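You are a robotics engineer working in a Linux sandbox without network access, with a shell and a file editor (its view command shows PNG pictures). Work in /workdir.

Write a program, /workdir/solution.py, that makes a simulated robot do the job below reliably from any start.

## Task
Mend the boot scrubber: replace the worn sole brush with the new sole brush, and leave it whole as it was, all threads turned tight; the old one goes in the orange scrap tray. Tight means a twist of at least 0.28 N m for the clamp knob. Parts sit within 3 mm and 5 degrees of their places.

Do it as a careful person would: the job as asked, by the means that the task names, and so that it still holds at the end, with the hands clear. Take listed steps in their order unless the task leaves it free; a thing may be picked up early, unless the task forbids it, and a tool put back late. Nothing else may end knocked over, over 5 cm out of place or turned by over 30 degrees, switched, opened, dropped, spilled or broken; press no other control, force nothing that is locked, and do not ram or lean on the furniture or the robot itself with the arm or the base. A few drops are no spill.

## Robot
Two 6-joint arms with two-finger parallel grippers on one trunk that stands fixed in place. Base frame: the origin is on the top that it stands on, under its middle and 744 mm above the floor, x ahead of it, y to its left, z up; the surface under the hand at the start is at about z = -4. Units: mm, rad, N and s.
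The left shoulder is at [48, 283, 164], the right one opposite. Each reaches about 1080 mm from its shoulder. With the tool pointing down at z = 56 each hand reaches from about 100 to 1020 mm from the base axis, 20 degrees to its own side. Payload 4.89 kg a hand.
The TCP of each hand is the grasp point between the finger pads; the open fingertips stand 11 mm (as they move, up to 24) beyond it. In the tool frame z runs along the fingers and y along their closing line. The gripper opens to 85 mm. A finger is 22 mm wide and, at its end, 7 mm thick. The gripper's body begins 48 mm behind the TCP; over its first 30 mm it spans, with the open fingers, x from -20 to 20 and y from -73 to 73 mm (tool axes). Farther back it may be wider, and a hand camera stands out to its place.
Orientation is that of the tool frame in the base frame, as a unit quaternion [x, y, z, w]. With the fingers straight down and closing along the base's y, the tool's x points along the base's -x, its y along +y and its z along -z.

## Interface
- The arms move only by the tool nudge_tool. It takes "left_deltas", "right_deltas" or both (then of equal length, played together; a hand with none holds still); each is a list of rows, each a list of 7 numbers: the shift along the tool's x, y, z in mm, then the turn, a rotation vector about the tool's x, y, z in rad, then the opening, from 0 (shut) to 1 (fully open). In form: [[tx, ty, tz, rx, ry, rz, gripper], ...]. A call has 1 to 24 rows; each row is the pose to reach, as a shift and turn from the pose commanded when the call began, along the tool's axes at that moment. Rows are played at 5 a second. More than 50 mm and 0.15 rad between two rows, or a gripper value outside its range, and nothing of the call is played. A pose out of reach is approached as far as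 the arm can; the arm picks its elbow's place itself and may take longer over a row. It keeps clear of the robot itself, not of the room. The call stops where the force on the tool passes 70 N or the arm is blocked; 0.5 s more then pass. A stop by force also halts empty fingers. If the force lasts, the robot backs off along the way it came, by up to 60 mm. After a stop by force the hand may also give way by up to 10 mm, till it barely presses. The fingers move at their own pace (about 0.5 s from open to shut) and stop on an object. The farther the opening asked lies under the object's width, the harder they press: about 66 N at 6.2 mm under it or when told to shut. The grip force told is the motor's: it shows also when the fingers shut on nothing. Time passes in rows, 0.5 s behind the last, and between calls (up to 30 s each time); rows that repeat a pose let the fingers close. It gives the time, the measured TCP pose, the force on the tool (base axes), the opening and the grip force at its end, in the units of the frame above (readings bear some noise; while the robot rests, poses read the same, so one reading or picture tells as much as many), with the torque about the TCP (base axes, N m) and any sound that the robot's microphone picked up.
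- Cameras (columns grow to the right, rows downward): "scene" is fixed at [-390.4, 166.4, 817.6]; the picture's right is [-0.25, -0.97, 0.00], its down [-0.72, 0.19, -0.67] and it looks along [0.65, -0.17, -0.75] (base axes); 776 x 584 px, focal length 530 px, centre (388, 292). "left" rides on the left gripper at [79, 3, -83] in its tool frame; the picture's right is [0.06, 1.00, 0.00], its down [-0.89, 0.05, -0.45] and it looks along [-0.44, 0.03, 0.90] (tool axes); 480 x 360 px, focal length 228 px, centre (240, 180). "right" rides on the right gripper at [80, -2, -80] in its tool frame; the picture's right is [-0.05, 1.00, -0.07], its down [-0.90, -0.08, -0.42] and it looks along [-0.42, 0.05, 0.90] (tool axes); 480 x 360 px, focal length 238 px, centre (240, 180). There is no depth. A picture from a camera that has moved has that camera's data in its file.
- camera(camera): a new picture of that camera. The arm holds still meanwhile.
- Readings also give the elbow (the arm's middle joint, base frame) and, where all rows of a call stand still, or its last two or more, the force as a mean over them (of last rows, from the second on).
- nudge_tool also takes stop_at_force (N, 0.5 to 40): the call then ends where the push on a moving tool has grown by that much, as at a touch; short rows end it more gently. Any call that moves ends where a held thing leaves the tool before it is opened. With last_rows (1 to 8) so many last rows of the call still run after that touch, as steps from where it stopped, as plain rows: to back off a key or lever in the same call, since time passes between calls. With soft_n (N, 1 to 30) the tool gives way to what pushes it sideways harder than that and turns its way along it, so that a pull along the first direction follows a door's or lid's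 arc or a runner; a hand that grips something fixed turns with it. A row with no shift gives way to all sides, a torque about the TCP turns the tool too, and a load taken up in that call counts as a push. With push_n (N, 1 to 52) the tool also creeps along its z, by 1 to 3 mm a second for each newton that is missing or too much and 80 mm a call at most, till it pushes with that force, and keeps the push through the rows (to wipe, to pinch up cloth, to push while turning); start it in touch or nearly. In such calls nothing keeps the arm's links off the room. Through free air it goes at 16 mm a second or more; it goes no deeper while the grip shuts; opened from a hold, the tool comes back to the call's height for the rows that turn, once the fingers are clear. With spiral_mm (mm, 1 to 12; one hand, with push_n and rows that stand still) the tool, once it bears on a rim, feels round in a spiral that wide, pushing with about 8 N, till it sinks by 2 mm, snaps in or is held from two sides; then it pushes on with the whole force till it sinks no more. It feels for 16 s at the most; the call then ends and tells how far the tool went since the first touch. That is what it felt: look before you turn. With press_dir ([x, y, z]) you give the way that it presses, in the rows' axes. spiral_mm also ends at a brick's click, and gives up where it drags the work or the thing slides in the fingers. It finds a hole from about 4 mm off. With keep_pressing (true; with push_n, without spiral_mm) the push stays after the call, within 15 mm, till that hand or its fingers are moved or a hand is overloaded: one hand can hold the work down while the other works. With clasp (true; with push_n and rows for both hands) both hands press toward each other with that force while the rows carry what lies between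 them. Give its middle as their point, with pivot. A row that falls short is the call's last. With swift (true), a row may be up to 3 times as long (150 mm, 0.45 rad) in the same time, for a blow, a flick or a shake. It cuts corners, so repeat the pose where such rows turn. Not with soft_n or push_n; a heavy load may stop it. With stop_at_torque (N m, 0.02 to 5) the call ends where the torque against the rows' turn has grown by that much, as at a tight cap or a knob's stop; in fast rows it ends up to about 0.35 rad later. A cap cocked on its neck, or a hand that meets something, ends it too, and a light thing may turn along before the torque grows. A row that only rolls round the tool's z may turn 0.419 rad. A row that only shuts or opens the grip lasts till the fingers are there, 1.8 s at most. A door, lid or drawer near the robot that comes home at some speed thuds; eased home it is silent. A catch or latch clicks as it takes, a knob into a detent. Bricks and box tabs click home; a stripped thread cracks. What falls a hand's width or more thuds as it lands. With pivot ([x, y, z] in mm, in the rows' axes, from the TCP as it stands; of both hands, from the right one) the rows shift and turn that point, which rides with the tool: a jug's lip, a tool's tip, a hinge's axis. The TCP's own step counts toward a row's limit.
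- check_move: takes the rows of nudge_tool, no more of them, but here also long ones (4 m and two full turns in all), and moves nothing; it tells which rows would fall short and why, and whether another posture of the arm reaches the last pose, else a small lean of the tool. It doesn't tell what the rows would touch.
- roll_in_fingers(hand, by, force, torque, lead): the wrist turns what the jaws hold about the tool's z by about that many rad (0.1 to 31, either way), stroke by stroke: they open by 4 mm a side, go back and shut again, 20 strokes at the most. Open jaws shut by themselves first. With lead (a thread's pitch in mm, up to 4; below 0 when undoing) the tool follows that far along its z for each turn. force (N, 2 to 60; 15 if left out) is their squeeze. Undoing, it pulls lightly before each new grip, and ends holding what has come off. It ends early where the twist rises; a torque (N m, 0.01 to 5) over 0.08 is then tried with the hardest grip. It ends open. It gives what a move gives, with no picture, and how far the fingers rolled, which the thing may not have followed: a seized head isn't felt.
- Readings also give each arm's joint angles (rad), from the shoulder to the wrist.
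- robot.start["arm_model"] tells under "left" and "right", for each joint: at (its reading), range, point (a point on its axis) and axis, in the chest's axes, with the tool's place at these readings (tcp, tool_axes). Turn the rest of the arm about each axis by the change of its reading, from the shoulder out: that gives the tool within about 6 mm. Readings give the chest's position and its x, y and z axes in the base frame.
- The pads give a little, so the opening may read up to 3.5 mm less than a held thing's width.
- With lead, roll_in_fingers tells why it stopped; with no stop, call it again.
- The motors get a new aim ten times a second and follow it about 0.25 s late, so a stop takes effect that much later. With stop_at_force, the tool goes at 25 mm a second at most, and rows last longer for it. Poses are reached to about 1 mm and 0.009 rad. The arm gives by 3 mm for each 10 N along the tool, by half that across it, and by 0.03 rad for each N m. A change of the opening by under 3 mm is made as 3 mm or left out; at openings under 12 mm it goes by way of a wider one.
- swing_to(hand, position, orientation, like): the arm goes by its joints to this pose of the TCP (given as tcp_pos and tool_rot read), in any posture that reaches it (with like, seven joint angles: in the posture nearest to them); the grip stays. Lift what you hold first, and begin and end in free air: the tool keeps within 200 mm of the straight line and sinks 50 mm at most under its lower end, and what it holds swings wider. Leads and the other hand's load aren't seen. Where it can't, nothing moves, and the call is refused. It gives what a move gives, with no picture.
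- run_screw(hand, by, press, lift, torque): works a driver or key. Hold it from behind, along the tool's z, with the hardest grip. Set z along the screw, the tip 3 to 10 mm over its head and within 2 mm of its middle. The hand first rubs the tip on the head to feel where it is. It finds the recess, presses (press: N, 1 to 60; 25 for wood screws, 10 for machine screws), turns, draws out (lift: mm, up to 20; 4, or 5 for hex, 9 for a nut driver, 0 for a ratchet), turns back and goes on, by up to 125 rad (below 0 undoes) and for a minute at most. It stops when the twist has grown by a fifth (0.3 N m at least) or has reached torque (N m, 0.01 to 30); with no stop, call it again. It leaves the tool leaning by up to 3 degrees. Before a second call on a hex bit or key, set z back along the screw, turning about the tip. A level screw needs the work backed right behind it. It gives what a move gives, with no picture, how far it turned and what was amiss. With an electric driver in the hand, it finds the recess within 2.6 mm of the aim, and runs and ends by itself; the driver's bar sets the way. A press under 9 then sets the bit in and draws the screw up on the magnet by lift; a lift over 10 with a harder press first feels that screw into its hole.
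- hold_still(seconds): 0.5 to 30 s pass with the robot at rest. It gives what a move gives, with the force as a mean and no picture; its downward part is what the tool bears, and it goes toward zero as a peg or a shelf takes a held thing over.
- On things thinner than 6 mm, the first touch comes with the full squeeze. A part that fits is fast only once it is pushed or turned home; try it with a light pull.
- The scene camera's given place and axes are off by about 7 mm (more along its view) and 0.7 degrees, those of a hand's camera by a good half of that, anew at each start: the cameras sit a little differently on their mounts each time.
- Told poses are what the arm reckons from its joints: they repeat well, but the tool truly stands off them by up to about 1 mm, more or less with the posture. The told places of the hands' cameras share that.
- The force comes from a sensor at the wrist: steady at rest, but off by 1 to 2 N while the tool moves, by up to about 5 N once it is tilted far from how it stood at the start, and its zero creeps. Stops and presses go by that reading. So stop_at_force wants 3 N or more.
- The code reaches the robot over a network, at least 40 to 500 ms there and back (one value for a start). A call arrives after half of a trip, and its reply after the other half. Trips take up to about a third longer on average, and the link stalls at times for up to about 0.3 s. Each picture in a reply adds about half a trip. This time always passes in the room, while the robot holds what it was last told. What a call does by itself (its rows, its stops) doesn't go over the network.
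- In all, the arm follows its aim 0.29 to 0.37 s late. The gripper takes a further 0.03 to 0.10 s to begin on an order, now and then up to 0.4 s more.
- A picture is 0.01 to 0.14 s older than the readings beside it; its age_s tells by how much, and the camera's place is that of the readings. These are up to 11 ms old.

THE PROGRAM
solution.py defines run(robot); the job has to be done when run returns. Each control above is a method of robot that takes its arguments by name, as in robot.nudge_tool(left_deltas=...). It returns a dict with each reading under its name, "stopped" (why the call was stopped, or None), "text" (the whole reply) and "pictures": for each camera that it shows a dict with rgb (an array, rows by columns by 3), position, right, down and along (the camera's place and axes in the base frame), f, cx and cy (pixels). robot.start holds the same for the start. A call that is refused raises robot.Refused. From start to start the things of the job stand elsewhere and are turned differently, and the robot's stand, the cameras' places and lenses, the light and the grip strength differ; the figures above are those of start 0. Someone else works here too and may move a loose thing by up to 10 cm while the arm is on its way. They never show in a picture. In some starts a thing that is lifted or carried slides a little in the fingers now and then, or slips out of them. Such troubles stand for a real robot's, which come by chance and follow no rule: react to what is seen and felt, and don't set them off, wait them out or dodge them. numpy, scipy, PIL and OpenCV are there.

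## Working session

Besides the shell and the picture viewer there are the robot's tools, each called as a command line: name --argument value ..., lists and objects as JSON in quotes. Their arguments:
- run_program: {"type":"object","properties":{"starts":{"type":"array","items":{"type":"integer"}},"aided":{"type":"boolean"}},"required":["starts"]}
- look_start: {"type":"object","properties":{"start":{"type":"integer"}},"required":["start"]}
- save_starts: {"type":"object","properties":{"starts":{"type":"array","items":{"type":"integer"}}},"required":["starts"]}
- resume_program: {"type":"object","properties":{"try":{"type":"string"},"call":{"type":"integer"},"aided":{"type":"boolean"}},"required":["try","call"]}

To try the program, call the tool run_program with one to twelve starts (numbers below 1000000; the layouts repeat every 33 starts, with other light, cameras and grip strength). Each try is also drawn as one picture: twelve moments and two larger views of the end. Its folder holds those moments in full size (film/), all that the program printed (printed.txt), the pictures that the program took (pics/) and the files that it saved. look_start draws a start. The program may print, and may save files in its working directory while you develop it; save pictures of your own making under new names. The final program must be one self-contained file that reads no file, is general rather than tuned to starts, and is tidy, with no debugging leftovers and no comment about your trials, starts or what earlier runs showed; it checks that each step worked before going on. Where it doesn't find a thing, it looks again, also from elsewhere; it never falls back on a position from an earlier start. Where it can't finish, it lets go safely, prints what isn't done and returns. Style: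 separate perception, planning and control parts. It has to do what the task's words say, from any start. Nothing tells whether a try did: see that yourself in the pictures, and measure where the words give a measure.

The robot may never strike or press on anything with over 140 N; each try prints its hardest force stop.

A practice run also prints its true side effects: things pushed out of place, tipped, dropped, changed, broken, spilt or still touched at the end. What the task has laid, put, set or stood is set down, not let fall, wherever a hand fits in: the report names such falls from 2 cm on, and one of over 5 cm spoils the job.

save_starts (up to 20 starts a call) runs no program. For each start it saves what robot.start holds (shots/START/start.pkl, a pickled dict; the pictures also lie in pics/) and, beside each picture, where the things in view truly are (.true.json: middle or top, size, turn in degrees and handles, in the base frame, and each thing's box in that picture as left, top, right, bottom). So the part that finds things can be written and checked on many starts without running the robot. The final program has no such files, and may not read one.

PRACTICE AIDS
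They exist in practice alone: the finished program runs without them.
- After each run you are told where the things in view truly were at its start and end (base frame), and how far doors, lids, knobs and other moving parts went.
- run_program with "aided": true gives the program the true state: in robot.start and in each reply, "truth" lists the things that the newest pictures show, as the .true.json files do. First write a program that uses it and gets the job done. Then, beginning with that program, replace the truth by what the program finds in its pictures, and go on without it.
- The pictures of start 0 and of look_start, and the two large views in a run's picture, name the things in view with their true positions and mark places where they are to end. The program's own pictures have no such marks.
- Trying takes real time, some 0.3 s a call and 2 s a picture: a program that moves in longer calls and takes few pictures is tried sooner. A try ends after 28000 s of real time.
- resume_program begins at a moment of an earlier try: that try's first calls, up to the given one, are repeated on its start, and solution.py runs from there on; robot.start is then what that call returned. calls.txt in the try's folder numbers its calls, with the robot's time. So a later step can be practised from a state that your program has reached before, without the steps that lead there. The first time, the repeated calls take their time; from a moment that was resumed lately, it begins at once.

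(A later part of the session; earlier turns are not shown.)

```bash
cd /workdir && cat src/c_tracking.py src/d_kinematics.py src/e_arm.py
```

```text
class Scene:
    """What stands where: the table, the things on it, and those of them that make up the scrubber."""

    def __init__(self, views):
        for lens in {view.lens for view in views}:
            lens.learn_table([view for view in views if view.lens is lens])
        self.ground = Ground(views, TABLE_HEIGHT)
        self.things, self.assembly = [Thing("mast", np.eye(4))], []
        leaflet, scrubber = Thing("leaflet", np.eye(4)), Thing("scrubber", np.eye(4))
        self.discover(views, leaflet)
        if not self.discover(views, scrubber):
            raise Trouble("the scrubber was not found")
        refine(views, [Freedom([scrubber], scrubber.frame, (20, 20, 8), (0, 0, 0.2), 0.05)], self.things,
               (14, 10, 6, 4, 3), calibrate=True)
        self.things.remove(scrubber)
        self.base = replace(scrubber, kind="base")
        self.assembly = [self.base] + [Thing(kind, np.eye(4), scrubber.scale, seat) for kind, seat in SEATS]
        for part in self.assembly[1:]:
            part.frame = self.seat_of(part)
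        self.things += self.assembly
        self.ground.points[..., 2] = self.ground.height = self.base.frame[2, 3]

    def seat_of(self, part):
        return self.base.frame @ pose(part.seat[:3, 3] * self.base.scale, part.seat[:3, :3])

    def besides(self, thing):
        return [other for other in self.things if other is not thing]

    def remove(self, thing):
        self.things = self.besides(thing)
        self.assembly = [part for part in self.assembly if part is not thing]

    @contextmanager
    def without(self, things):
        """The scene as it would be with these things gone."""
        kept, self.things = self.things, [thing for thing in self.things if thing not in things]
        yield
        self.things = kept

    def parts_of(self, host):
        return self.assembly if host is self.base else [host]

    def add(self, thing, frame, mounted=False):
        self.remove(thing)
        thing.frame = frame
        self.things.append(thing)
        if mounted:
            self.assembly.append(thing)

    def adopt(self, thing, fits):
        """Move a thing to the best of the fits, if that is good enough."""
        evidence, best = max(fits, key=lambda fit: fit[0], default=(0, None))
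        if evidence > 0:
            thing.scale, thing.stretch = best.scale, best.stretch
            self.add(thing, best.like(thing.frame), self.is_seated(best))
        return evidence > 0

    def is_seated(self, part):
        if part.seat is None:
            return False
        seat = self.seat_of(part)
        (x, y, z), spin = step_between(seat, part.like(seat))
        if part.kind == "knob":
            return np.hypot(x, y) < 5 and z < THREAD_LENGTH + 6 and tilt_of(part.frame) < 0.3
        return np.linalg.norm((x, y, z)) < 6 and np.linalg.norm(spin) < 0.09

    def hints(self, views, thing):
        looks = LOOKS[thing.kind]
        return self.ground.spots_coloured(views, looks.colours, looks.height, looks.width, self.besides(thing))

    def discover(self, views, thing):
        """Look all over the table for a thing that stands upright."""
        looks, others, fits = LOOKS[thing.kind], self.besides(thing), []
        for spot in self.hints(views, thing):
            yaws = looks.yaws
            if thing.kind in ("leaflet", "scrubber"):
                yaws = yaws[np.sin(yaws - np.arctan2(spot[1], spot[0])) < 0]
            fits.append(fitted(views, sweep(views, thing.laid(spot, np.eye(3)), others, looks.radius, looks.step, yaws), others))
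        return self.adopt(thing, fits)

    def identify(self, views, thing, foot):
        """Look about a point of the table for a thing, however it may have come to rest."""
        looks, fits = LOOKS[thing.kind], []
        others = [other for other in self.besides(thing) if other.gaps(np.append(foot, 250)[None]) < 0]
        if thing.seat is not None:
            knob = thing.kind == "knob"
            seated = sweep(views, thing.at(self.seat_of(thing)), others, 0, 1, looks.yaws if knob else [0])
            fits.append(fitted(views, seated, others, -4, (6, 4, 2, 2), rise=5 * knob))
        for lump, tip in itertools.product(lumps(views, looks, foot, others), (0 * Z, *looks.tips)):
            laid = thing.laid(np.append(lump[:2], foot[2]), turn(yaw_of(thing.frame) * Z) @ turn(tip))
            height = (lump - laid.middle)[2]
            for rise in (0, height)[:1 + (height > 8)]:
                guess = sweep(views, laid.at(shifted(laid.frame, rise * Z)), [], looks.radius, looks.step, looks.yaws)
                fits.append(fitted(views, guess, others, 6, (14, 10, 7, 5, 3, 2), rise=20, tilt=0.3))
                if not rise and not tip.any():
                    fits.append(fitted(views, guess, others))
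        return self.adopt(thing, fits)

    def track(self, views, thing, held=()):
        """Look for a thing where it was last seen, and round about."""
        if thing in self.assembly:
            return self.track_assembly(views, held)
        looks, others = LOOKS[thing.kind], self.besides(thing) + list(held)
        moved = sweep(views, thing, others, 110, looks.step, looks.yaws)
        fits = [fitted(views, thing, others, 0, (3, 2, 2)), fitted(views, thing, others, 3), fitted(views, moved, others, 10)]
        return self.adopt(thing, fits) or support(views, thing, others)[0] > 0.4

    def set_assembly(self, frames):
        for part, frame in zip(self.assembly, frames):
            part.frame = frame

    def refit_assembly(self, views, held=(), reaches=(8, 5, 3, 2, 2), calibrate=False):
        """Refit the base with the parts on it, each of which has some play."""
        size, rise = (0.02, 5) if calibrate else (0, 0)
        freedoms = [Freedom(self.assembly, self.base.frame, (reaches[0] / 2, reaches[0] / 2, rise), (0, 0, reaches[0] / 400), size)]
        for part in self.assembly[1:]:
            if part.kind == "knob":
                part.frame = sweep(views, part, self.besides(part), 0, 1, LOOKS["knob"].yaws).frame
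            freedoms.append(Freedom([part], part.frame, *PLAY[part.kind]))
        refine(views, freedoms, self.things + list(held), reaches, calibrate)
        self.ground.points[..., 2] = self.ground.height = self.base.frame[2, 3]

    def track_assembly(self, views, held=()):
        """Refit the scrubber close by, or farther off where the views speak clearly for that."""
        best = known = [part.frame for part in self.assembly]
        most = 0
        for reaches, doubt in (((3, 2, 2), 0), ((8, 5, 3, 2, 2), 12), ((20, 14, 8, 5, 3, 2), 20)):
            self.set_assembly(known)
            self.refit_assembly(views, held, reaches)
            evidence = sum(max(merit(views, part, self.besides(part) + list(held)), 0) for part in self.assembly) - doubt
            if evidence > most:
                most, best = evidence, [part.frame for part in self.assembly]
        self.set_assembly(best)
        return most > 0

    def track_held(self, view, thing):
        """Refit a thing that may have slid or turned between the pads; a small change is not believed."""
        knob = thing.kind == "knob"
        guess = sweep([view], thing, self.things, 0, 1, LOOKS["knob"].yaws if knob else [0])
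        play = ((0, 0, 5), (0, 0, 0.2)) if knob else ((3, 0.5, 4), (0.01, 0.05, 0.01))
        refine([view], [Freedom([guess], view.tool, *play)], self.things, (12, 8, 5, 3, 2))
        change = np.linalg.norm(guess.middle - thing.middle) + 60 * np.linalg.norm(guess.frame[:3, 2] - thing.frame[:3, 2])
        if change < 4.5 or merit([view], guess, self.things) < 0:
            return thing
        return thing.at(shifted(thing.frame, guess.middle - thing.middle)) if knob else guess

    def hiding_places(self, views):
        """The middles of the largest parts of the table that none of the views shows."""
        ground = self.ground
        hidden = ground.top & ~ground.footprints(self.things)
        solids = [solid for thing in self.things for solid in thing.solids()]
        for view in views:
            hidden[hidden] = ~view.sees(ground.points[hidden] + 10 * Z, solids)
        room = ground.room(hidden)
        peaks = (room == ndimage.maximum_filter(room, 31)) & (room > 12)
        return ground.points[peaks][np.argsort(-room[peaks])]



# =============================================================================
# Planning
# =============================================================================

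def hand_spheres(opening):
    """The gripper and its camera as spheres (x, y, z, radius) in the tool frame."""
    tip, half = fingertip_reach(opening), opening / 2
    finger = [(x, half + 3.8, tip - 4, 3.9) for x in (-7, 7)]
    finger += [(x, half + 6.7, tip - back, 6.7) for x in (-4.5, 4.5) for back in (13, 24, 35)]
    finger += [(x, half + 8, tip - 47, 10) for x in (-10, 10)]
    finger += [(0, half + 23, tip - 54, 13), (0, 0.6 * half + 36, -54, 14), (0, 0.25 * half + 47, -72, 18),
               (0, 0.4 * half + 16, -62, 20)]
    body = [(0, 0, -75, 24), (0, 0, -100, 40), (0, 0, -130, 42), (55, 0, -115, 20), (84, -9, -92, 24), (84, 9, -92, 24)]
    return np.concatenate([finger, np.multiply(finger, (1, -1, 1, 1)), body])


def sphere_gaps(moving, still):
    """For each set of moving spheres, the least gap to the still ones."""
    distances = np.linalg.norm(moving[..., :, None, :3] - still[..., None, :, :3], axis=-1)
    return (distances - moving[..., :, None, 3] - still[..., None, :, 3]).min((-1, -2))


class Kinematics:
    """One arm in its elbow-up posture.

    A posture is (heading, shoulder, elbow, wrist slope, lean, roll).  Between
    two postures with the tool upright, a straight line keeps it upright.
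    """
    LIMIT_MARGIN = 0.11
    COLUMN, UPPER_ARM, FOREARM, LINKS = 3, 15, 31, 38

    def __init__(self, model, chest):
        points = np.array(model["point"], float) + chest
        across = np.array(model["axis"][1], float)

        def in_plane(vector):
            return float(np.linalg.norm(vector - across * (vector @ across)))

        self.base = points[0]
        self.sign = np.sign(self.base[1])
        self.upper = in_plane(points[3] - points[1])
        self.fore = in_plane(points[4] - points[3])
        self.offset = abs((points[5] - points[0]) @ across)
        self.wrist = abs((points[6] - points[5]) @ np.array(model["axis"][5]))
        self.hand = abs((np.array(model["tcp"]) + chest - points[5]) @ np.array(model["axis"][6]))
        self.limits = np.array(model["range"], float)[[0, 1, 3, 4, 6]] + [self.LIMIT_MARGIN, -self.LIMIT_MARGIN]

    def _axes(self, heading):
        zero = np.zeros_like(heading)
        return (np.stack([np.cos(heading), np.sin(heading), zero], -1),
                self.sign * np.stack([np.sin(heading), -np.cos(heading), zero], -1))

    def solve(self, tools):
        """Postures for an array of tool poses, and which of them are in reach."""
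        tools = np.asarray(tools).reshape(-1, 4, 4)
        along = tools[:, :3, 2]
        centre = tools[:, :3, 3] - self.hand * along - self.base
        radius = np.maximum(np.hypot(centre[:, 0], centre[:, 1]), 1e-6)
        heading = wrapped(np.arctan2(centre[:, 1], centre[:, 0])
                          + self.sign * np.arcsin(np.minimum(self.offset / radius, 1)))
        ahead, inward = self._axes(heading)
        slope = np.arctan2((along * ahead).sum(1), -along[:, 2])
        lean = np.arcsin(np.clip((along * inward).sum(1), -1, 1))
        out = (centre * ahead).sum(1) - self.wrist * np.cos(slope)
        up = centre[:, 2] - self.wrist * np.sin(slope)
        cosine = (out ** 2 + up ** 2 - self.upper ** 2 - self.fore ** 2) / (2 * self.upper * self.fore)
        elbow = np.arccos(np.clip(cosine, -1, 1))
        shoulder = np.arctan2(out, up) - np.arctan2(self.fore * np.sin(elbow), self.upper + self.fore * np.cos(elbow))
        link = ahead * np.cos(slope)[:, None] + Z * np.sin(slope)[:, None]
        roll = np.arctan2((link * tools[:, :3, 1]).sum(1), -(link * tools[:, :3, 0]).sum(1))
        joints = np.stack([heading, shoulder, elbow, shoulder + elbow + slope, roll], -1)
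        reached = ((joints >= self.limits[:, 0]) & (joints <= self.limits[:, 1])).all(1)
        reached &= (radius > self.offset + 20) & (np.abs(lean) < 1.2) & (elbow > 0.3)
        return np.stack([heading, shoulder, elbow, slope, lean, roll], -1), reached

    def _chain(self, postures):
        heading, shoulder, elbow, slope, lean, roll = (a[:, None] for a in np.reshape(postures, (-1, 6)).T)
        ahead, inward = self._axes(heading[:, 0])
        knee = self.base + self.upper * (ahead * np.sin(shoulder) + Z * np.cos(shoulder))
        wrist = knee + self.fore * (ahead * np.sin(shoulder + elbow) + Z * np.cos(shoulder + elbow))
        link = ahead * np.cos(slope) + Z * np.sin(slope)
        centre = wrist + self.offset * inward + self.wrist * link
        along = (ahead * np.sin(slope) - Z * np.cos(slope)) * np.cos(lean) + inward * np.sin(lean)
        x_axis = -link * np.cos(roll) - np.cross(along, link) * np.sin(roll)
        tools = np.tile(np.eye(4), (len(ahead), 1, 1))
        tools[:, :3] = np.stack([x_axis, np.cross(along, x_axis), along, centre + self.hand * along], -1)
        return inward, knee, wrist, centre, tools

    def tools(self, postures):
        return self._chain(postures)[-1]

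    def spheres(self, postures, carried):
        """For each posture the spheres of the links, followed by the carried ones (given in the tool frame)."""
        inward, knee, wrist, centre, tools = self._chain(postures)
        base, along = self.base + 0 * knee, tools[:, :3, 2]
        links = [(base - 130 * Z, base, 3, 72), (base + 50 * inward, base + 155 * inward, 3, 64),
                 (base + 138 * inward, knee + 138 * inward, 9, 54), (knee + 25 * inward, knee + 150 * inward, 3, 62),
                 (knee + 7 * inward, wrist + 7 * inward, 10, 43), (wrist - 13 * inward, wrist + 90 * inward, 3, 45),
                 (wrist + self.offset * inward, centre, 3, 47), (centre - 20 * along, centre + 85 * along, 4, 43)]
        balls = [np.concatenate([start + (end - start) * t, np.full((len(knee), 1), radius)], 1)
                 for start, end, count, radius in links for t in np.linspace(0, 1, count)]
        centres = np.einsum("pij,nj->pni", tools[:, :3, :3], carried[:, :3]) + tools[:, None, :3, 3]
        return np.hstack([np.stack(balls, 1), np.dstack([centres, np.tile(carried[:, 3], (len(tools), 1))])])



# =============================================================================
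# Control
# =============================================================================

class Link:
    """The robot together with its newest readings."""

    def __init__(self, robot):
        self.robot, self.readings = robot, dict(robot.start)

    def call(self, control, **arguments):
        try:
            reply = getattr(self.robot, control)(**arguments)
        except self.robot.Refused as refusal:
            raise Trouble(f"the robot refused a move ({refusal})") from refusal
        self.readings.update(reply)
        return reply


class Arm:
    """One arm: where it was last told to be, what it holds, and its plain moves."""
    ROWS, STRIDE, TWIST, ROLL = 21, 46.0, 0.14, 0.41

    def __init__(self, link, side):
        self.link, self.side, self.lens = link, side, Lens()
        self.kinematics = Kinematics(link.readings["arm_model"][side], np.array(link.readings["chest position"]))
        self.aim, self.opening = self.tool, min(self.width, FULL_OPENING)
        self.part = self.grip = None
        self.refused = []

    @property
    def load(self):
        """The held part in the tool frame."""
        return self.part and self.part.at(inverse(self.grip.tool))

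    def reading(self, name):
        return np.array(self.link.readings[f"{self.side}_{name}"], float)

    @property
    def tool(self):
        return pose(self.reading("tcp_pos"), Rotation.from_quat(self.reading("tool_rot")).as_matrix())

    @property
    def width(self):
        return float(self.reading("width"))

    def spheres(self, tools, opening, load=None):
        """The spheres of the arm, hand and load at each tool pose, and which poses are in reach."""
        carried = hand_spheres(opening)
        if load is not None:
            carried = np.concatenate([carried, np.pad(load.hull_points(), ((0, 0), (0, 1)), constant_values=1)])
        postures, reached = self.kinematics.solve(tools)
        return self.kinematics.spheres(postures, carried), reached

    def body(self):
        return self.spheres(self.tool, self.width, self.load)[0][0]

    def play(self, tools, openings=None, **options):
        """Play poses as the rows of one call.  Only the stops asked for in the options may end it early."""
        openings = np.broadcast_to(self.opening if openings is None else openings, len(tools))
        rows = [np.concatenate([*step_between(self.aim, tool), [np.clip(opening / FULL_OPENING, 0, 1)]]).tolist()
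                for tool, opening in zip(tools, openings)]
        reply = self.link.call("nudge_tool", **{f"{self.side}_deltas": rows}, **options)
        stopped = reply["stopped"]
        short = "out of reach" in reply["text"] and not stopped and not coincide(self.tool, tools[-1], 3)
        self.refused += tools[-1:] * short
        self.opening = float(openings[-1])
        self.aim = self.tool if stopped or short or "push_n" in options else tools[-1]
        if self.part and ("left the tool" in (stopped or "") or not self.grip.fits(self.width)):
            self.part.frame = self.tool @ self.load.frame
            lost, self.part = self.part, None
            raise Trouble(f"the {lost.kind} slipped out of the fingers")
        if short or stopped and not options:
            raise Trouble(f"the {self.side} arm did not get where it was sent ({stopped or 'out of reach'})")
        return reply

    def follow(self, tools, opening=None, **options):
        """Play any number of poses; tell whether a stop ended them."""
        return any(self.play(tools[first:first + self.ROWS], opening, **options)["stopped"]
                   for first in range(0, len(tools), self.ROWS))

    def travel(self, legs, opening=None):
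        """Follow finely spaced legs of a route in rows that are as long as allowed."""
        tools = [self.aim]
        for leg in legs:
            for tool, following in zip(leg, leg[1:] + [None]):
                ahead = (np.inf, np.inf) if following is None else gap_between(tools[-1], following)
                if (ahead[0] > self.STRIDE or ahead[1] > self.TWIST) and not coincide(tools[-1], tool, 0.1):
                    tools += straight_line(tools[-1], tool, self.STRIDE, self.TWIST)
        self.follow(tools[1:], opening)

    def move(self, goal, opening=None, stride=30.0, **options):
        return self.follow(straight_line(self.aim, goal, stride, self.TWIST), opening, **options)

    def settle(self, goal, opening=None):
        """Move through free air till the measured pose is the goal."""
        for _ in range(3):
            self.aim = self.tool
            self.move(goal, opening)
            distance, angle = gap_between(self.tool, goal)
            if distance < 0.6 and angle < 0.006:
                break

    def feel(self, rise, force, stride=5.0):
        """Move up or down till the push grows by the force; tell whether it did."""
        return self.move(shifted(self.aim, rise * Z), stride=stride, stop_at_force=force)

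    def set_opening(self, opening):
        self.play([self.aim] * 2, opening)

    def rolled(self, angle, rise=0.0, stride=ROLL):
        """Poses that roll the tool anticlockwise, as seen from above, while it rises."""
        count = int(np.ceil(abs(angle) / stride))
        return [self.aim @ flat_pose(0, 0, -rise * k / count, -angle * k / count) for k in range(1, count + 1)]


def move_together(link, arms, goals):
    """Take both open hands in straight lines to their goals."""
    steps = [np.concatenate(step_between(arm.tool, goal)) for arm, goal in zip(arms, goals)]
    count = max(len(straight_line(arm.tool, goal, Arm.STRIDE, Arm.TWIST)) for arm, goal in zip(arms, goals))
    reply = link.call("nudge_tool", **{f"{arm.side}_deltas": [(step * k / count).tolist() + [1.0] for k in range(1, count + 1)]
                                       for arm, step in zip(arms, steps)})
    for arm in arms:
        arm.aim, arm.opening = arm.tool, FULL_OPENING
    if reply["stopped"]:
        raise Trouble(f"the arms were stopped ({reply['stopped']})")
```

```bash
cd /workdir && cat src/d_planner.py
```

```text
@dataclass
class Handling:
    """How a kind of part is moved.

    It is approached from the hover height, sinks by the depth from the rim or
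    stud top into its seat, and may seem to stop short of that by the slack.
    """
    weight: float
    hover: float
    depth: float
    slack: float


HANDLING = {
    "knob": Handling(0.5, 50, STUD_TOP - KNOB_SEAT - THREAD_LENGTH, 5),
    "side brush": Handling(5.5, 125, STUD_TOP - BLOCK_SEAT, 7),
    "frame": Handling(3.5, 135, STUD_TOP - FRAME_SEAT, 14),
    "worn brush": Handling(2.5, 100, FRAME_SEAT - POCKET_FLOOR, 4),
    "new brush": Handling(2.5, 100, FRAME_SEAT - POCKET_FLOOR, 4),
}


@dataclass
class Grip:
    """A way to hold a thing: the tool's pose in the thing's frame, the width between the pads, and how awkward it is."""
    tool: np.ndarray
    width: float
    cost: float

    @property
    def opening(self):
        return min(self.width + 13, FULL_OPENING)

    @property
    def release(self):
        return min(self.width + 7, FULL_OPENING)

    def fits(self, width):
        return max(self.width - 6, 0.8) < width < self.width + 5


def grips_of(thing):
    """The ways to take an upright part from above."""
    scale = thing.scale

    def grip(x, y, tips, width, yaw, pitch, cost):
        rotation = pointing_down(yaw, pitch)
        lowest = np.array([x, y, tips + 11 * abs(np.sin(pitch))])
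        return Grip(pose(lowest - rotation[:, 2] * fingertip_reach(width), rotation), width, cost)

    if thing.kind == "knob":
        return [grip(0, 0, 6 * scale, 39 * scale, yaw, 0, 0) for yaw in np.arange(12) * np.pi / 6]
    if thing.kind == "side brush":
        return [grip(0, 0, 63 * scale + 3, 38 * scale, yaw, pitch, 400 * abs(pitch))
                for yaw in (-np.pi / 2, np.pi / 2) for pitch in (0, 0.25, -0.25)]
    if thing.kind == "frame":
        return [grip(x * scale, -68.5 * scale, 9 * scale, 3 * scale, yaw, pitch, 3 * abs(x) + 400 * abs(pitch))
                for x in (0, -16, 16, -32, 32, -48, 48) for yaw in (0, np.pi) for pitch in (0, 0.3, -0.3)]
    return [grip(x, 0, 2.5, 52 * scale, yaw, pitch, 5 * abs(x) + 400 * abs(pitch - 0.25))
            for x in (0, -20, 20) for yaw in (0, np.pi) for pitch in (0.25, 0, 0.5, -0.25)]


# The slabs of each part that the pads can pinch, each with the index of the axis across which.
SOLE_SLABS = [(box("wood", 70, 26, (0, 14)), 1), (box("wood", 40, 19, (0, 39)), 2)]
SLABS = {
    "worn brush": SOLE_SLABS,
    "new brush": SOLE_SLABS,
    "frame": [(SHAPES["frame"][0], 1)],
    "side brush": [(box("wood", 19, 55, (62, 80)), 0), (box("wood", 19, 55, (0, 30)), 0),
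                   (SHAPES["side brush"][0], 2), (SHAPES["side brush"][1], 2)],
    "knob": [(box("grey", 4, 19.5, (9, 24)).placed(flat_pose(0, 0, 0, yaw)), 1) for yaw in np.arange(6) * np.pi / 6],
}


def any_grips(thing):
    """The ways to pinch a part from any side but below, for when it lies awkwardly."""
    pad = grid(np.arange(-10, 11, 2), np.arange(-28, 5, 2), 0).reshape(-1, 3)[:, [0, 2, 1]]
    middle, upward, grips = thing.at(np.eye(4)).middle, thing.frame[2, :3], []
    for (slab, axis), angle, sign in itertools.product(SLABS[thing.kind], np.arange(24) * np.pi / 12, (1, -1)):
        slab = slab.placed(np.eye(4), thing.scale)
        across, first, second = np.roll(np.eye(3), -axis, 0)
        along, width = np.cos(angle) * first + np.sin(angle) * second, 2 * slab.half[axis]
        axes = np.column_stack([np.cross(sign * across, along), sign * across, along])
        lean = np.arccos(np.clip(-upward @ slab.frame[:3, :3] @ along, -1, 1))
        if lean > 1.2 or width > FULL_OPENING - 6:
            continue
        for u, v in itertools.product(np.linspace(-1, 1, 5), repeat=2):
            touch = slab.frame @ pose((u * first + v * second) * slab.half, axes)
            contact = apply(touch, pad)[slab.distance(apply(touch, pad)) < 0]
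            if len(contact) > 20:
                lever = np.abs(np.cross(contact.mean(0) - middle, [Z, upward]) @ touch[:3, 1]).max()
                tool = touch @ pose((5 - fingertip_reach(width)) * Z)
                grips.append(Grip(tool, width, 5 * lever + 300 * lean + 5000 / len(contact) + 10 * max(0, width - 60)))
    return grips


def way_out(tool):
    """The steepest way for open fingers to leave what is between them."""
    return unit(Z - tool[2, 1] * tool[:3, 1])


def thinned(options, count):
    """The first few options and ever fewer of the later ones."""
    return [options[k - 1] for k in np.unique(np.geomspace(1, len(options) + 1, count).astype(int))[:-1]]


@dataclass
class Transfer:
    """A plan to move a part: which arm takes it how, and to which of the targets it goes."""
    arm: object
    grip: Grip
    target: np.ndarray
    targets: list


class Planner:
    """Finds grips, places and routes that keep the arms clear of the scene and of each other."""
    TRAVEL_GAP, TRAVEL_HEIGHT = 14.0, 95.0

    def __init__(self, scene, arms):
        self.scene, self.arms, self.booked = scene, arms, {}
        self.resting = {arm: self.reachable_rests(arm) for arm in arms}

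    def rival(self, arm):
        return next(other for other in self.arms if other is not arm)

    def clearance(self, arm, tools, opening, load=None, touching=(), rival=None):
        """The least free gap at each tool pose.  The load (a thing in the tool frame) may meet the touching things."""
        kinematics, ground = arm.kinematics, self.scene.ground
        balls, reached = arm.spheres(tools, opening, load)
        bare = kinematics.LINKS + len(hand_spheres(opening))
        if rival is None:
            rival = self.rival(arm).body()[:kinematics.COLUMN]
        gaps = [np.where(reached, np.inf, -np.inf), sphere_gaps(balls, rival) - 25,
                sphere_gaps(balls[:, kinematics.FOREARM:bare], balls[:, :kinematics.UPPER_ARM]) - 28,
                sphere_gaps(balls[:, kinematics.LINKS:], balls[:, :kinematics.FOREARM]) - 10]
        gaps += [np.linalg.norm((np.array(tools) - tool) * (60, 60, 60, 1), axis=(1, 2)) - 20 for tool in arm.refused]
        balls[:, :kinematics.LINKS, 3] += 10
        balls = balls[:, kinematics.COLUMN:]
        bare -= kinematics.COLUMN
        gaps.append((ground.wall - 10 - balls[..., :3] @ ground.backward - balls[..., 3]).min(1))
        gaps.append((balls[..., 2] - balls[..., 3] - ground.height)[:, :bare if touching else None].min(1))
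        for thing in self.scene.things:
            gaps.append(thing.gaps(balls[:, :bare] if thing in touching else balls).min(1))
        return np.min(gaps, 0)

    def reserved(self, arm, tool, height, load):
        """The room that an arm needs to come down on a pose from this height and, up at the knobs, to roll there."""
        rolls = np.arange(6) * np.pi / 3 if tool[2, 3] > self.scene.ground.height + KNOB_SEAT else [0]
        tools = [shifted(tool, height * Z)] + [tool @ flat_pose(0, 0, 0, roll) for roll in rolls]
        return np.concatenate([*arm.spheres(tools[:2], FULL_OPENING, load)[0], *arm.spheres(tools[1:], FULL_OPENING)[0]])

    def can_dip(self, arm, start, part, grip, touching, laden):
        """Whether the hand can get to its grip on the part and away again, laden one way and empty the other."""
        tool, load, rises = part.frame @ grip.tool, part.at(inverse(grip.tool)), np.linspace(0, HANDLING[part.kind].hover, 9)
        full, empty = ([shifted(tool, rise * way) for rise in rises] for way in (Z, way_out(tool)))
        opening = grip.release if laden else grip.opening
        with self.scene.without([part]):
            if self.clearance(arm, full, grip.width, load, [part, *touching]).min() < 0.5:
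                return False
        return bool(self.clearance(arm, empty, opening).min() > 0.5
                    and any(self.rests(self.rival(arm), self.reserved(arm, tool, rises[-1], load)))
                    and self.route(arm, start, (full if laden else empty)[-1], opening, load if laden else None, None))

    def effort(self, arm, tool):
        """How unwelcome a pose is to an arm: far from its base, near its wrist's limit, or close to its own upper arm."""
        roll = arm.kinematics.solve(tool)[0][0, 5]
        balls = arm.spheres(tool, FULL_OPENING)[0][0]
        squeeze = sphere_gaps(balls[Kinematics.LINKS:], balls[:Kinematics.UPPER_ARM])
        return (0.5 * np.linalg.norm(tool[:2, 3] - arm.kinematics.base[:2]) + 20 * abs(roll) + 300 * max(0, abs(roll) - 2.5)
                + 3 * max(0, 70 - squeeze))

    def pickups(self, arm, part, grips):
        """Of these grips, some with which the arm can lift the part where it is, the best first."""
        touching = self.scene.assembly if part in self.scene.assembly else self.scene.things[1:]
        free = []
        for opening in {grip.opening for grip in grips}:
            some = [grip for grip in grips if grip.opening == opening]
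            free += itertools.compress(some, self.clearance(arm, [part.frame @ grip.tool for grip in some], opening) > 0.5)
        free.sort(key=lambda grip: grip.cost + self.effort(arm, part.frame @ grip.tool))
        return (grip for grip in thinned(free, 60) if self.can_dip(arm, arm.aim, part, grip, touching, laden=False))

    def delivery(self, arm, start, part, grip, targets, touching):
        """The first of the targets to which the arm can bring the part with this grip."""
        with self.scene.without([part]):
            free = self.clearance(arm, [target @ grip.tool for target in targets], grip.release) > 0.5
            return next((target for target in itertools.compress(targets, free)
                         if self.can_dip(arm, start, part.at(target), grip, touching, laden=True)), None)

    def transfer(self, part, targets, touching=(), grips=None):
        """The easiest way to move the part to one of the targets; None if there is none."""
        options = []
        for arm in self.arms if targets else ():
            for grip in self.pickups(arm, part, grips_of(part) if grips is None else grips):
                start = shifted(part.frame @ grip.tool, HANDLING[part.kind].hover * Z)
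                target = self.delivery(arm, start, part, grip, targets, touching)
                if target is not None:
                    cost = grip.cost + sum(self.effort(arm, frame @ grip.tool) for frame in (part.frame, target))
                    options.append((cost + gap_between(part.frame, target)[0], Transfer(arm, grip, target, targets)))
                    break
        return min(options, key=lambda option: option[0])[1] if options else None

    def parking(self, part, near, tip=0 * Z):
        """Poses on the bare table with room around them, the best first."""
        ground = self.scene.ground
        taken = self.scene.besides(part) + [other.at(frame) for other, frame in self.booked.items() if other is not part]
        spaces = ground.room(~ground.footprints(taken)), ground.room(ground.top)
        spots = ground.points[::5, ::5][ground.bare[::5, ::5]]
        options = []
        for yaw in np.arange(12) * np.pi / 6:
            laid = part.laid(np.zeros(3), turn(yaw * Z) @ turn(tip))
            cells = ground.cells(spots[:, None] + laid.points(30))
            bare, (apart, inland) = ground.bare[cells].mean(1), (space[cells].min(1) for space in spaces)
            costs = np.linalg.norm(spots - near, axis=1) + 9 * np.maximum(80 - apart, 0) + 4 * np.maximum(70 - inland, 0)
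            costs += 25 * gap_between(laid.frame, part.frame)[1] + 1500 * (1 - bare) + np.maximum(200 - spots[:, 0], 0)
            options += [(costs[k], shifted(laid.frame, spots[k])) for k in np.flatnonzero((apart > 12) & (bare > 0.6) & (inland > 15))]
        return [frame for _, frame in thinned(sorted(options, key=lambda option: option[0]), 150)]

    def book_parking(self, parts):
        """Keep room for a stack of parts, given from the bottom up, so that the upper ones leave some for the lower."""
        for index, part in enumerate(parts):
            with self.scene.without(parts[index + 1:]):
                plan = self.transfer(part, self.parking(part, part.frame[:3, 3]))
            if plan:
                self.booked[part] = plan.target

    def stopovers(self, part, targets, touching):
        """Some upright poses on the table from which the part could be moved on to a target."""
        with self.scene.without([part]):
            return [frame for frame in thinned(self.parking(part, part.frame[:3, 3]), 40)
                    if self.transfer(part.at(frame), targets, touching)]

    def detour(self, part, targets, touching):
        """A move with any grip to a stopover; failing that, one that leaves the part as nearly upright as can be."""
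        grips, tilt, upward = any_grips(part), tilt_of(part.frame), part.frame[2, :3]
        axis = unit(np.cross(upward, Z)) if tilt < 2.8 else np.eye(3)[SHAPES[part.kind][0].half.argmax()]
        for left in np.arange(0, max(tilt - 0.8, 0.1), 0.17):
            laid = part.laid(np.zeros(3), turn(left * axis)).frame
            usable = [grip for grip in grips if (laid @ grip.tool)[2, 2] < -0.3 and
                      (apply(laid @ grip.tool, hand_spheres(grip.release)[:, :3])[:, 2] - hand_spheres(grip.release)[:, 3]).min() > 0.5]
            if usable:
                places = self.parking(part, part.frame[:3, 3], left * axis) if tilt > 0.3 else self.stopovers(part, targets, touching)
                plan = self.transfer(part, places, grips=usable)
                if plan:
                    return plan
        return None

    def roll_range(self, arm, centre, opening):
        """The widest range of yaws through which the upright hand can roll about a point."""
        yaws = yaw_of(arm.kinematics.tools(arm.kinematics.solve(pose(centre, pointing_down(0)))[0] * [1, 1, 1, 1, 1, 0])[0])
        yaws = yaws + np.pi + np.arange(-28, 29) / 10
        with self.scene.without(self.scene.assembly):
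            free = self.clearance(arm, [pose(centre, pointing_down(yaw)) for yaw in yaws], opening) > 6
        room = ndimage.distance_transform_edt(np.pad(free, 1))[1:-1]
        half = (room.max() - 1) / 10
        return yaws[room.argmax()] - half, yaws[room.argmax()] + half

    def ascent(self, arm, tool, height, opening, load, rival):
        """Poses from this one straight up to the height, or as far as the arm gets freely."""
        tools = [tool] + straight_line(tool, shifted(tool, max(height - tool[2, 3], 0) * Z), 15)
        gaps = self.clearance(arm, tools, opening, load, rival=rival)
        free = np.append(gaps >= min(self.TRAVEL_GAP, gaps[0] - 2), False)
        return tools[:free.argmin()]

    def route(self, arm, start, goal, opening, load, rival):
        """Legs of tool poses to the goal: up, round by the joints, and down.  None if there is no free way."""
        if coincide(start, goal):
            return [[goal]]
        hang = max(end[2, 3] - arm.spheres(end, opening, load)[0][0, Kinematics.LINKS:, 2].min() for end in (start, goal))
        lowest = self.scene.ground.height + hang + self.TRAVEL_HEIGHT * (gap_between(start, goal)[0] > 30)
        widest, best = 0.0, None
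        for height in lowest + np.array([0, 50, 100, 160, 230, 310]):
            up, down = (self.ascent(arm, end, height, opening, load, rival) for end in (start, goal))
            ends = arm.kinematics.solve([up[-1], down[-1]])[0]
            length = np.abs(ends[1] - ends[0]) @ [700, 500, 400, 300, 300, 150]
            swing = list(arm.kinematics.tools(np.linspace(*ends, int(length / 18) + 2)))
            gaps = self.clearance(arm, swing, opening, load, rival=rival)
            if gaps.min() > widest:
                widest, best = gaps.min(), [up, swing, down[::-1]]
            if best and gaps.min() >= min(self.TRAVEL_GAP, gaps[0] - 1, gaps[-1] - 1):
                break
        return best

    def reachable_rests(self, arm):
        """Poses high up round an arm's base to which it can swing."""
        base, sign = arm.kinematics.base, arm.kinematics.sign
        rests = [pose(np.append(base[:2], height) + turn(bearing * Z) @ (reach * X), pointing_down(bearing - sign * np.pi / 4))
                 for height, reach in ((400, 300), (600, 330)) for bearing in sign * np.array([-0.2, 0.3, 0.8, 1.3, 1.8, -0.6])]
        return [rest for rest in rests if self.clearance(arm, [rest], FULL_OPENING).min() > self.TRAVEL_GAP
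                and self.route(arm, arm.aim, rest, FULL_OPENING, None, None)]

    def rests(self, arm, reserved):
        """Poses in which an arm can wait clear of the reserved spheres, each with the arm's own spheres."""
        for rest in sorted(self.resting[arm], key=lambda rest: not coincide(arm.aim, rest)):
            body = arm.spheres(rest, arm.opening, arm.load)[0][0]
            if sphere_gaps(body[Kinematics.COLUMN:], reserved) > 30:
                yield rest, body

    def journey(self, arm, goal, opening, reserved):
        """Three routes: this arm steps back if it must, the other one leaves the reserved spheres, this one goes to the goal."""
        other = self.rival(arm)
        for start, body in itertools.chain([(arm.aim, arm.body())], itertools.islice(self.rests(arm, other.body()), 3)):
            back = self.route(arm, arm.aim, start, opening, arm.load, other.body())
            for rest, waiting in itertools.islice(self.rests(other, reserved), 6 if back else 0):
                aside = self.route(other, other.aim, rest, other.opening, other.load, body)
                onward = aside and self.route(arm, start, goal, opening, arm.load, waiting)
                if onward:
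                    return back, aside, onward
        return None

    def viewpoints(self, arms, target, distance, yaws=np.arange(8) * np.pi / 4):
        """Arms and tool poses from which a hand camera sees the surroundings of a point, the best first."""
        around = target + 8 * Z + grid((-60, 0, 60), (-60, 0, 60), 0).reshape(-1, 3)
        solids = [solid for thing in self.scene.things for solid in thing.solids()]
        options = []
        for arm, yaw, pitch, scale in itertools.product(arms, yaws, (0.2, 0.55, -0.1), (1, 1.3)):
            rotation = pointing_down(yaw, pitch)
            eye = target - rotation @ unit(np.array([-0.3, 0, 0.95])) * distance * scale
            tool = pose(eye - rotation @ (80, 0, -81), rotation)
            if self.clearance(arm, [tool], FULL_OPENING).min() > self.TRAVEL_GAP:
                rays, reach = unit(around - eye), np.linalg.norm(around - eye, axis=1)
                own = arm.spheres(tool, FULL_OPENING)[0][0, :Kinematics.FOREARM]
                hidden = blocked(eye, rays, own, reach) | (cast(solids, eye, rays)[0] < reach - 60)
                cost = 1500 * hidden.mean() + 300 * (scale + abs(pitch - 0.2)) + self.effort(arm, tool)
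                options.append((cost, arm, tool, np.column_stack([np.linspace(eye, target, 8), np.linspace(0, 30, 8)])))
        return [option[1:] for option in sorted(options, key=lambda option: option[0])]
```

```bash
cd /workdir && cat src/f_skills.py src/g_job.py
```

```text
LEAD = 1.25 / (2 * np.pi)
THREAD_ANGLE = 8 * 2 * np.pi
TIGHT = 0.55


def squeeze(arm, grip):
    """Shut the fingers and check that they hold what was meant."""
    arm.set_opening(0.0)
    if not grip.fits(arm.width):
        arm.set_opening(grip.opening)
        raise Trouble("the fingers did not close on the part")


def lower_onto(arm, height, force, slack):
    """Lower the tool to a height, slowly at the end and at most by the slack beyond; tell whether it met something."""
    above = arm.aim[2, 3] - height
    if above > 10 and arm.feel(8 - above, force + 2):
        return True
    return arm.feel(height - slack - arm.aim[2, 3], force, stride=2.0)


def insert(arm, height):
    """Lower the held part into its seat, feeling round for the way in where it bears on a rim or a stud."""
    handling = HANDLING[arm.part.kind]
    rim, force = height + handling.depth * arm.part.scale, handling.weight + 5
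    for attempt in range(4):
        touched = attempt == 0 and lower_onto(arm, rim, force, 5) or lower_onto(arm, height, force, 8)
        level = arm.tool[2, 3]
        if touched and level < height + handling.slack:
            return
        if not touched or attempt == 3:
            break
        arm.play([arm.aim] * 2, push_n=force + 2, spiral_mm=6, press_dir=(arm.aim[:3, :3].T @ -Z).tolist())
        if arm.tool[2, 3] > level - 2:
            break
    raise Trouble(f"the {arm.part.kind} did not go into its place")


class KnobTurner:
    """Turns a knob on its stud in strokes, and keeps the hand centred on it by the force that it feels."""
    PULL = 3.0

    def __init__(self, arm, grip, yaws, free_force):
        self.arm, self.grip, self.yaws, self.free_force = arm, grip, yaws, free_force
        self.light = grip.width - 4.5

    @property
    def yaw(self):
        return np.mean(self.yaws) + wrapped(yaw_of(self.arm.aim) + np.pi - np.mean(self.yaws))

    def regrip(self, yaw, opening, sink=0.0):
        """Let go, roll to the yaw, take hold again and give way to any side force."""
        arm = self.arm
        back = [shifted(tool, -sink * Z) for tool in [arm.aim] + arm.rolled(yaw - self.yaw)]
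        reply = arm.play(back + back[-1:] * 4, [self.grip.release] * (len(back) + 1) + [opening] * 3)
        if not self.grip.fits(arm.width):
            raise Trouble("the knob is not between the fingers")
        push = (reply[f"{arm.side}_mean force"] - self.free_force) * (1, 1, 0)
        if np.linalg.norm(push) > 3.5:
            arm.play([shifted(arm.aim, np.clip(0.12 * push, -1.5, 1.5))])

    def undo(self):
        """Turn the knob anticlockwise till it follows a light pull."""
        arm, (low, high) = self.arm, self.yaws
        turned = 0.0
        while turned < 2 * THREAD_ANGLE:
            stubborn = turned == 0 or turned > THREAD_ANGLE
            angle = high - low if turned else min(high - low, 1.0)
            self.regrip(low, 0.0 if stubborn else self.light, self.PULL * (turned > 0))
            stroke = arm.rolled(angle, LEAD * angle + self.PULL / 2, Arm.ROLL if turned else 0.2)
            reply = arm.play(stroke + [shifted(stroke[-1], self.PULL / 2 * Z)] * 3)
            turned += angle
            if self.free_force[2] - reply[f"{arm.side}_mean force"][2] < 3:
                pulled = arm.aim
                if not arm.feel(4, 4, stride=2.0):
                    return
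                arm.play([pulled])
        raise Trouble("a knob does not come off its stud")

    def run_down(self, sink):
        """Take the knob deeper by the sink, turn it clockwise with a light grip till it begins to bite, and tighten it."""
        arm, (low, high) = self.arm, self.yaws
        turned = 0.0
        while turned < 1.5 * THREAD_ANGLE:
            self.regrip(high, self.light, 0 if turned else sink)
            stopped = arm.play(arm.rolled(low - high, LEAD * (low - high), 0.3), stop_at_torque=0.15)["stopped"]
            turned += high - low
            if stopped and self.tighten():
                return
        raise Trouble("a knob does not come tight")

    def tighten(self):
        """Turn on in small steps with the hardest grip; tell whether the twist twice showed the knob to be tight."""
        arm, (low, high) = self.arm, self.yaws
        twists = []
        for step in range(20):
            if step == 0 or self.yaw - low < 0.1:
                self.regrip(min(high, self.yaw + 1.6), 0.0)
            arm.play(arm.rolled(-0.07))
            twists.append(arm.reading("torque")[2])
            if np.sum(np.array(twists[-3:]) > TIGHT) >= 2:
                return True
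        return False


class Mender:
    """Does the job: takes the scrubber apart, swaps the sole brush and builds it up again."""
    SURVEY = (((330, 170, 390), 0.0), ((250, 230, 410), 0.45))
    ATTEMPTS = 9

    def __init__(self, robot):
        self.link = Link(robot)
        self.arms = [Arm(self.link, side) for side in SIDES]
        self.scene = self.planner = None
        self.to_do = ["take the scrubber apart", "put the worn brush in the tray", "fit the new brush",
                      "put the scrubber together and tighten the knobs"]

    # Looking

    def look(self, arm):
        picture = self.link.call("camera", camera=arm.side)["pictures"][arm.side]
        body = np.concatenate([other.body()[:Kinematics.FOREARM if other is arm else None] for other in self.arms])
        return View(picture, arm.lens, arm.tool, arm.width, body + (0, 0, 0, 11))

    def look_at(self, target, distance, arms=None, **options):
        """Take a free hand to where it sees the target, and a picture from there; None if there is no such place."""
        arms = [arm for arm in arms or self.arms if arm.load is None]
        for arm, tool, sight in self.planner.viewpoints(arms, target, distance, **options)[:4]:
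            if self.go(arm, tool, FULL_OPENING, sight):
                return self.look(arm)
        return None

    def survey(self):
        """Find the table and the things on it, and calibrate both hand cameras on the scrubber."""
        move_together(self.link, self.arms, [shifted(arm.tool, max(400 - arm.tool[2, 3], 0) * Z) for arm in self.arms])
        views = []
        for position, pitch in self.SURVEY:
            move_together(self.link, self.arms, [pose(np.multiply(position, (1, arm.kinematics.sign, 1)), pointing_down(0, pitch))
                                                 for arm in self.arms])
            views += [self.look(arm) for arm in self.arms]
        scene = self.scene = Scene(views)
        self.planner = Planner(scene, self.arms)
        tray, brush = Thing("tray", np.eye(4)), Thing("new brush", np.eye(4))
        scene.discover(views, tray)
        for arm, yaws in itertools.product(self.arms, ((1.2, 1.6, 2.0), (-1.2, -1.6, -2.0))):
            views += filter(None, [self.look_at(scene.base.middle, 240, [arm], yaws=yaws)])
        scene.refit_assembly(views[2:], calibrate=True)
        brush.scale = scene.base.scale
        for thing in (tray, brush):
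            if not scene.discover(views, thing):
                self.find(thing, views)
        return tray, brush

    def look_around(self, spot):
        """Views of a spot from three sides."""
        views = (self.look_at(spot + 40 * Z, 270, yaws=side + np.array([0, -0.5, 0.5])) for side in (0, 2.1, -2.1))
        return list(filter(None, views))

    def find(self, thing, views, spots=()):
        """Look closely for a thing at these spots, then where its colours show, then where no view has reached."""
        scene, views, examined, visited = self.scene, list(views), [], []
        scene.remove(thing)

        def first_new(candidates, done):
            return [spot for spot in candidates if all(np.linalg.norm(spot - other) > 80 for other in done)][:1]

        for _ in range(12):
            likely = first_new([*spots, *scene.hints(views, thing)], examined)
            if likely:
                examined += likely
                close = self.look_around(likely[0])
                if close and scene.identify(close, thing, likely[0]):
                    return
                views += close
            else:
                hidden = first_new(scene.hiding_places(views), visited)
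                if not hidden:
                    break
                visited += hidden
                views += filter(None, [self.look_at(hidden[0], 330)])
        raise Trouble(f"the {thing.kind} is nowhere to be seen")

    def find_again(self, thing):
        self.find(thing, [], [np.append(thing.middle[:2], self.scene.ground.height)])

    # Moving parts

    def go(self, arm, goal, opening, reserved):
        """Take a hand to the goal, with the other arm out of its way; tell whether there was a way."""
        journey = self.planner.journey(arm, goal, arm.width if arm.load else opening, reserved)
        if journey is not None:
            back, aside, onward = journey
            arm.travel(back, opening)
            self.planner.rival(arm).travel(aside)
            arm.travel(onward, opening)
        return journey is not None

    def hover(self, arm, tool, height, opening):
        """Take a hand to this height above a pose."""
        goal = shifted(tool, height * (Z if arm.part else way_out(tool)))
        if not self.go(arm, goal, opening, self.planner.reserved(arm, tool, height, arm.load)):
            raise Trouble(f"there is no free way for the {arm.side} arm")

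    def reach_for(self, part, arm, grip):
        """Bring the open fingers round a part, looking at it on the way; return the force felt in free air."""
        scene, height = self.scene, HANDLING[part.kind].hover
        planned, tool = part.frame, part.frame @ grip.tool
        way = way_out(tool)
        wide = self.planner.clearance(arm, [shifted(tool, height * way)], FULL_OPENING).min() > 5
        self.hover(arm, tool, height, FULL_OPENING if wide else grip.opening)
        if not scene.track([self.look(arm)], part):
            raise Trouble(f"the {part.kind} is not where it was")
        part.frame, seen = part.like(planned), part.middle
        goal = shifted(tool, seen - part.at(planned).middle) if part.kind == "knob" else part.frame @ grip.tool
        if not coincide(goal, tool, 13):
            raise Trouble(f"the {part.kind} has been moved")
        clear = ((part.points(1e3) - goal[:3, 3]) @ way).max() + 8 + fingertip_reach(grip.opening)
        arm.settle(shifted(goal, clear * way), grip.opening)
        free_force = arm.reading("force")
        if arm.move(goal, stride=5, stop_at_force=7):
            raise Trouble(f"the fingers met something on their way to the {part.kind}")
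        if part not in scene.assembly and scene.track([self.look(arm)], part) and np.linalg.norm(part.middle - seen) > 8:
            raise Trouble(f"the {part.kind} has been moved")
        return free_force

    def take(self, part, arm, grip):
        """Grip a part and lift it clear; a knob on its stud is unscrewed first."""
        scene, handling = self.scene, HANDLING[part.kind]
        free_force = self.reach_for(part, arm, grip)
        if part in scene.assembly and part.kind == "knob":
            self.knob_turner(arm, grip, free_force).undo()
        squeeze(arm, grip)
        scene.remove(part)
        arm.part, arm.grip = part, grip
        lifted = shifted(arm.aim, handling.hover * Z)
        on_table = part.frame[2, 3] < scene.ground.height + 4 and tilt_of(part.frame) < 0.05
        if not on_table and arm.feel(handling.depth * part.scale + 4, handling.weight + 25):
            raise Trouble(f"the {part.kind} sticks")
        arm.move(lifted)

    def knob_turner(self, arm, grip, free_force):
        low, high = self.planner.roll_range(arm, arm.aim[:3, 3], grip.opening)
        if high - low < 0.5:
            raise Trouble("there is no room to turn the knob")
        return KnobTurner(arm, grip, (low, high), free_force)

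    def line_up(self, arm, places, host):
        """Hold the part over one of its places, and see there how it hangs and where the host stands."""
        scene, part = self.scene, arm.part
        for _ in range(3):
            target = self.planner.delivery(arm, arm.aim, part, arm.grip, places(), scene.parts_of(host))
            if target is None:
                break
            self.hover(arm, target @ arm.grip.tool, HANDLING[part.kind].hover, 0.0)
            view = self.look(arm)
            carried = scene.track_held(view, part.at(arm.tool @ arm.load.frame))
            arm.grip = replace(arm.grip, tool=inverse(carried.frame) @ arm.tool)
            if host is None:
                return target
            before = host.frame
            if not scene.track([view], host, [carried]) and host is not scene.base:
                scene.remove(host)
                raise Trouble(f"the {host.kind} is not where it was")
            if coincide(before, host.frame, 10):
                return host.frame @ inverse(before) @ target
        raise Trouble(f"the {part.kind} cannot be put down with this grip")

    def put(self, arm, places, host=None):
        """Bring the held part to one of its places and let go of it there."""
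        scene, part, handling = self.scene, arm.part, HANDLING[arm.part.kind]
        mounting = host is scene.base
        target = self.line_up(arm, places, host)
        tool = target @ arm.grip.tool
        arm.settle(shifted(tool, (handling.depth * part.scale + 10 if mounting else 45) * Z))
        free_force = arm.reading("force")
        if mounting:
            insert(arm, tool[2, 3])
            offset = (arm.tool - tool)[:3, 3] * (1, 1, 0)
            if np.linalg.norm(offset) > 4:
                scene.set_assembly([shifted(other.frame, offset) for other in scene.assembly])
                target = shifted(target, offset)
        elif not lower_onto(arm, tool[2, 3], handling.weight + 3, 10) or arm.tool[2, 3] > tool[2, 3] + handling.slack + 6:
            scene.ground.bare &= ~scene.ground.footprints([part.at(target)])
            raise Trouble(f"the {part.kind} found no proper footing")
        scene.add(part, target, mounting)
        arm.part = None
        if mounting and part.kind == "knob":
            grip = grips_of(part)[0]
            self.knob_turner(arm, grip, free_force).run_down((arm.grip.tool - grip.tool)[2, 3])
        arm.set_opening(arm.grip.release)
        arm.move(shifted(arm.aim, handling.hover * way_out(arm.aim)))
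        if tilt_of(target) > 0.1 or not scene.track([self.look(arm)], part) or np.linalg.norm(part.middle - part.at(target).middle) > 15:
            raise Trouble(f"the {part.kind} has not stayed as it was put")

    def back_off(self):
        """After trouble: lift the hands out of the work, and set down what they hold."""
        for arm in self.arms:
            arm.aim = arm.tool
            way = Z if arm.part else way_out(arm.aim)
            rises = np.arange(0, min(self.scene.ground.height + 260 - arm.aim[2, 3], 140), 10)
            rise = max((rise for rise in rises if arm.kinematics.solve(shifted(arm.aim, rise * way))[1]), default=0)
            if rise > 10 and arm.part is None:
                arm.set_opening(max(arm.opening, min(arm.width + 8, FULL_OPENING)))
            if rise > 10 and arm.move(shifted(arm.aim, rise * way), stride=5, stop_at_force=30):
                raise Trouble(f"the {arm.side} hand is caught")
            if arm.part:
                self.put(arm, lambda: self.planner.parking(arm.part, arm.aim[:3, 3]))

    def bring(self, part, places, host=None):
        """Move a part to one of its places, on the host or else on the table; try again after trouble."""
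        scene, planner, troubled = self.scene, self.planner, False
        for _ in range(self.ATTEMPTS):
            try:
                if troubled:
                    self.back_off()
                    self.find_again(part)
                    if host and host not in scene.things:
                        self.find_again(host)
                troubled = False
                plan = planner.transfer(part, places(), scene.parts_of(host))
                if plan:
                    self.take(part, plan.arm, plan.grip)
                    return self.put(plan.arm, places, host)
                plan = planner.detour(part, places(), scene.parts_of(host))
                if plan is None:
                    raise Trouble(f"neither hand can take the {part.kind}")
                self.take(part, plan.arm, plan.grip)
                self.put(plan.arm, lambda: plan.targets)
            except Trouble as trouble:
                print(f"Trying again: {trouble}.")
                troubled = True
        raise Trouble(f"the {part.kind} could not be moved to its place")

    def park(self, part):
        origin = part.frame[:3, 3]
        self.bring(part, lambda: self.planner.parking(part, origin))

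    def scrap(self, part, tray):
        self.bring(part, lambda: [tray.frame @ flat_pose(0, y, 4, yaw) for y in (0, -12, 12) for yaw in (-np.pi / 2, np.pi / 2)], tray)

    def mount(self, part):
        lift = THREAD_LENGTH * (part.kind == "knob")
        self.bring(part, lambda: part.at(shifted(self.scene.seat_of(part), lift * Z)).alike(), self.scene.base)

    def mend(self):
        tray, new = self.survey()
        worn, *cover = self.scene.assembly[1:]
        new.seat = worn.seat
        self.planner.book_parking(cover)
        for part in reversed(cover):
            self.park(part)
            self.planner.booked.pop(part, None)
        self.to_do.pop(0)
        self.scrap(worn, tray)
        self.to_do.pop(0)
        self.mount(new)
        self.to_do.pop(0)
        for part in cover:
            self.mount(part)
        self.to_do.pop(0)

    def withdraw(self):
        """Set down whatever is held, and lift the hands clear."""
        for _ in range(3 if self.planner else 0):
            try:
                return self.back_off()
            except Trouble as trouble:
                print(f"While letting go: {trouble}.")


def run(robot):
    mender = Mender(robot)
    try:
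        mender.mend()
    except Trouble as trouble:
        print(f"Stopped because {trouble}. Not done: {'; '.join(mender.to_do)}.")
    mender.withdraw()
```

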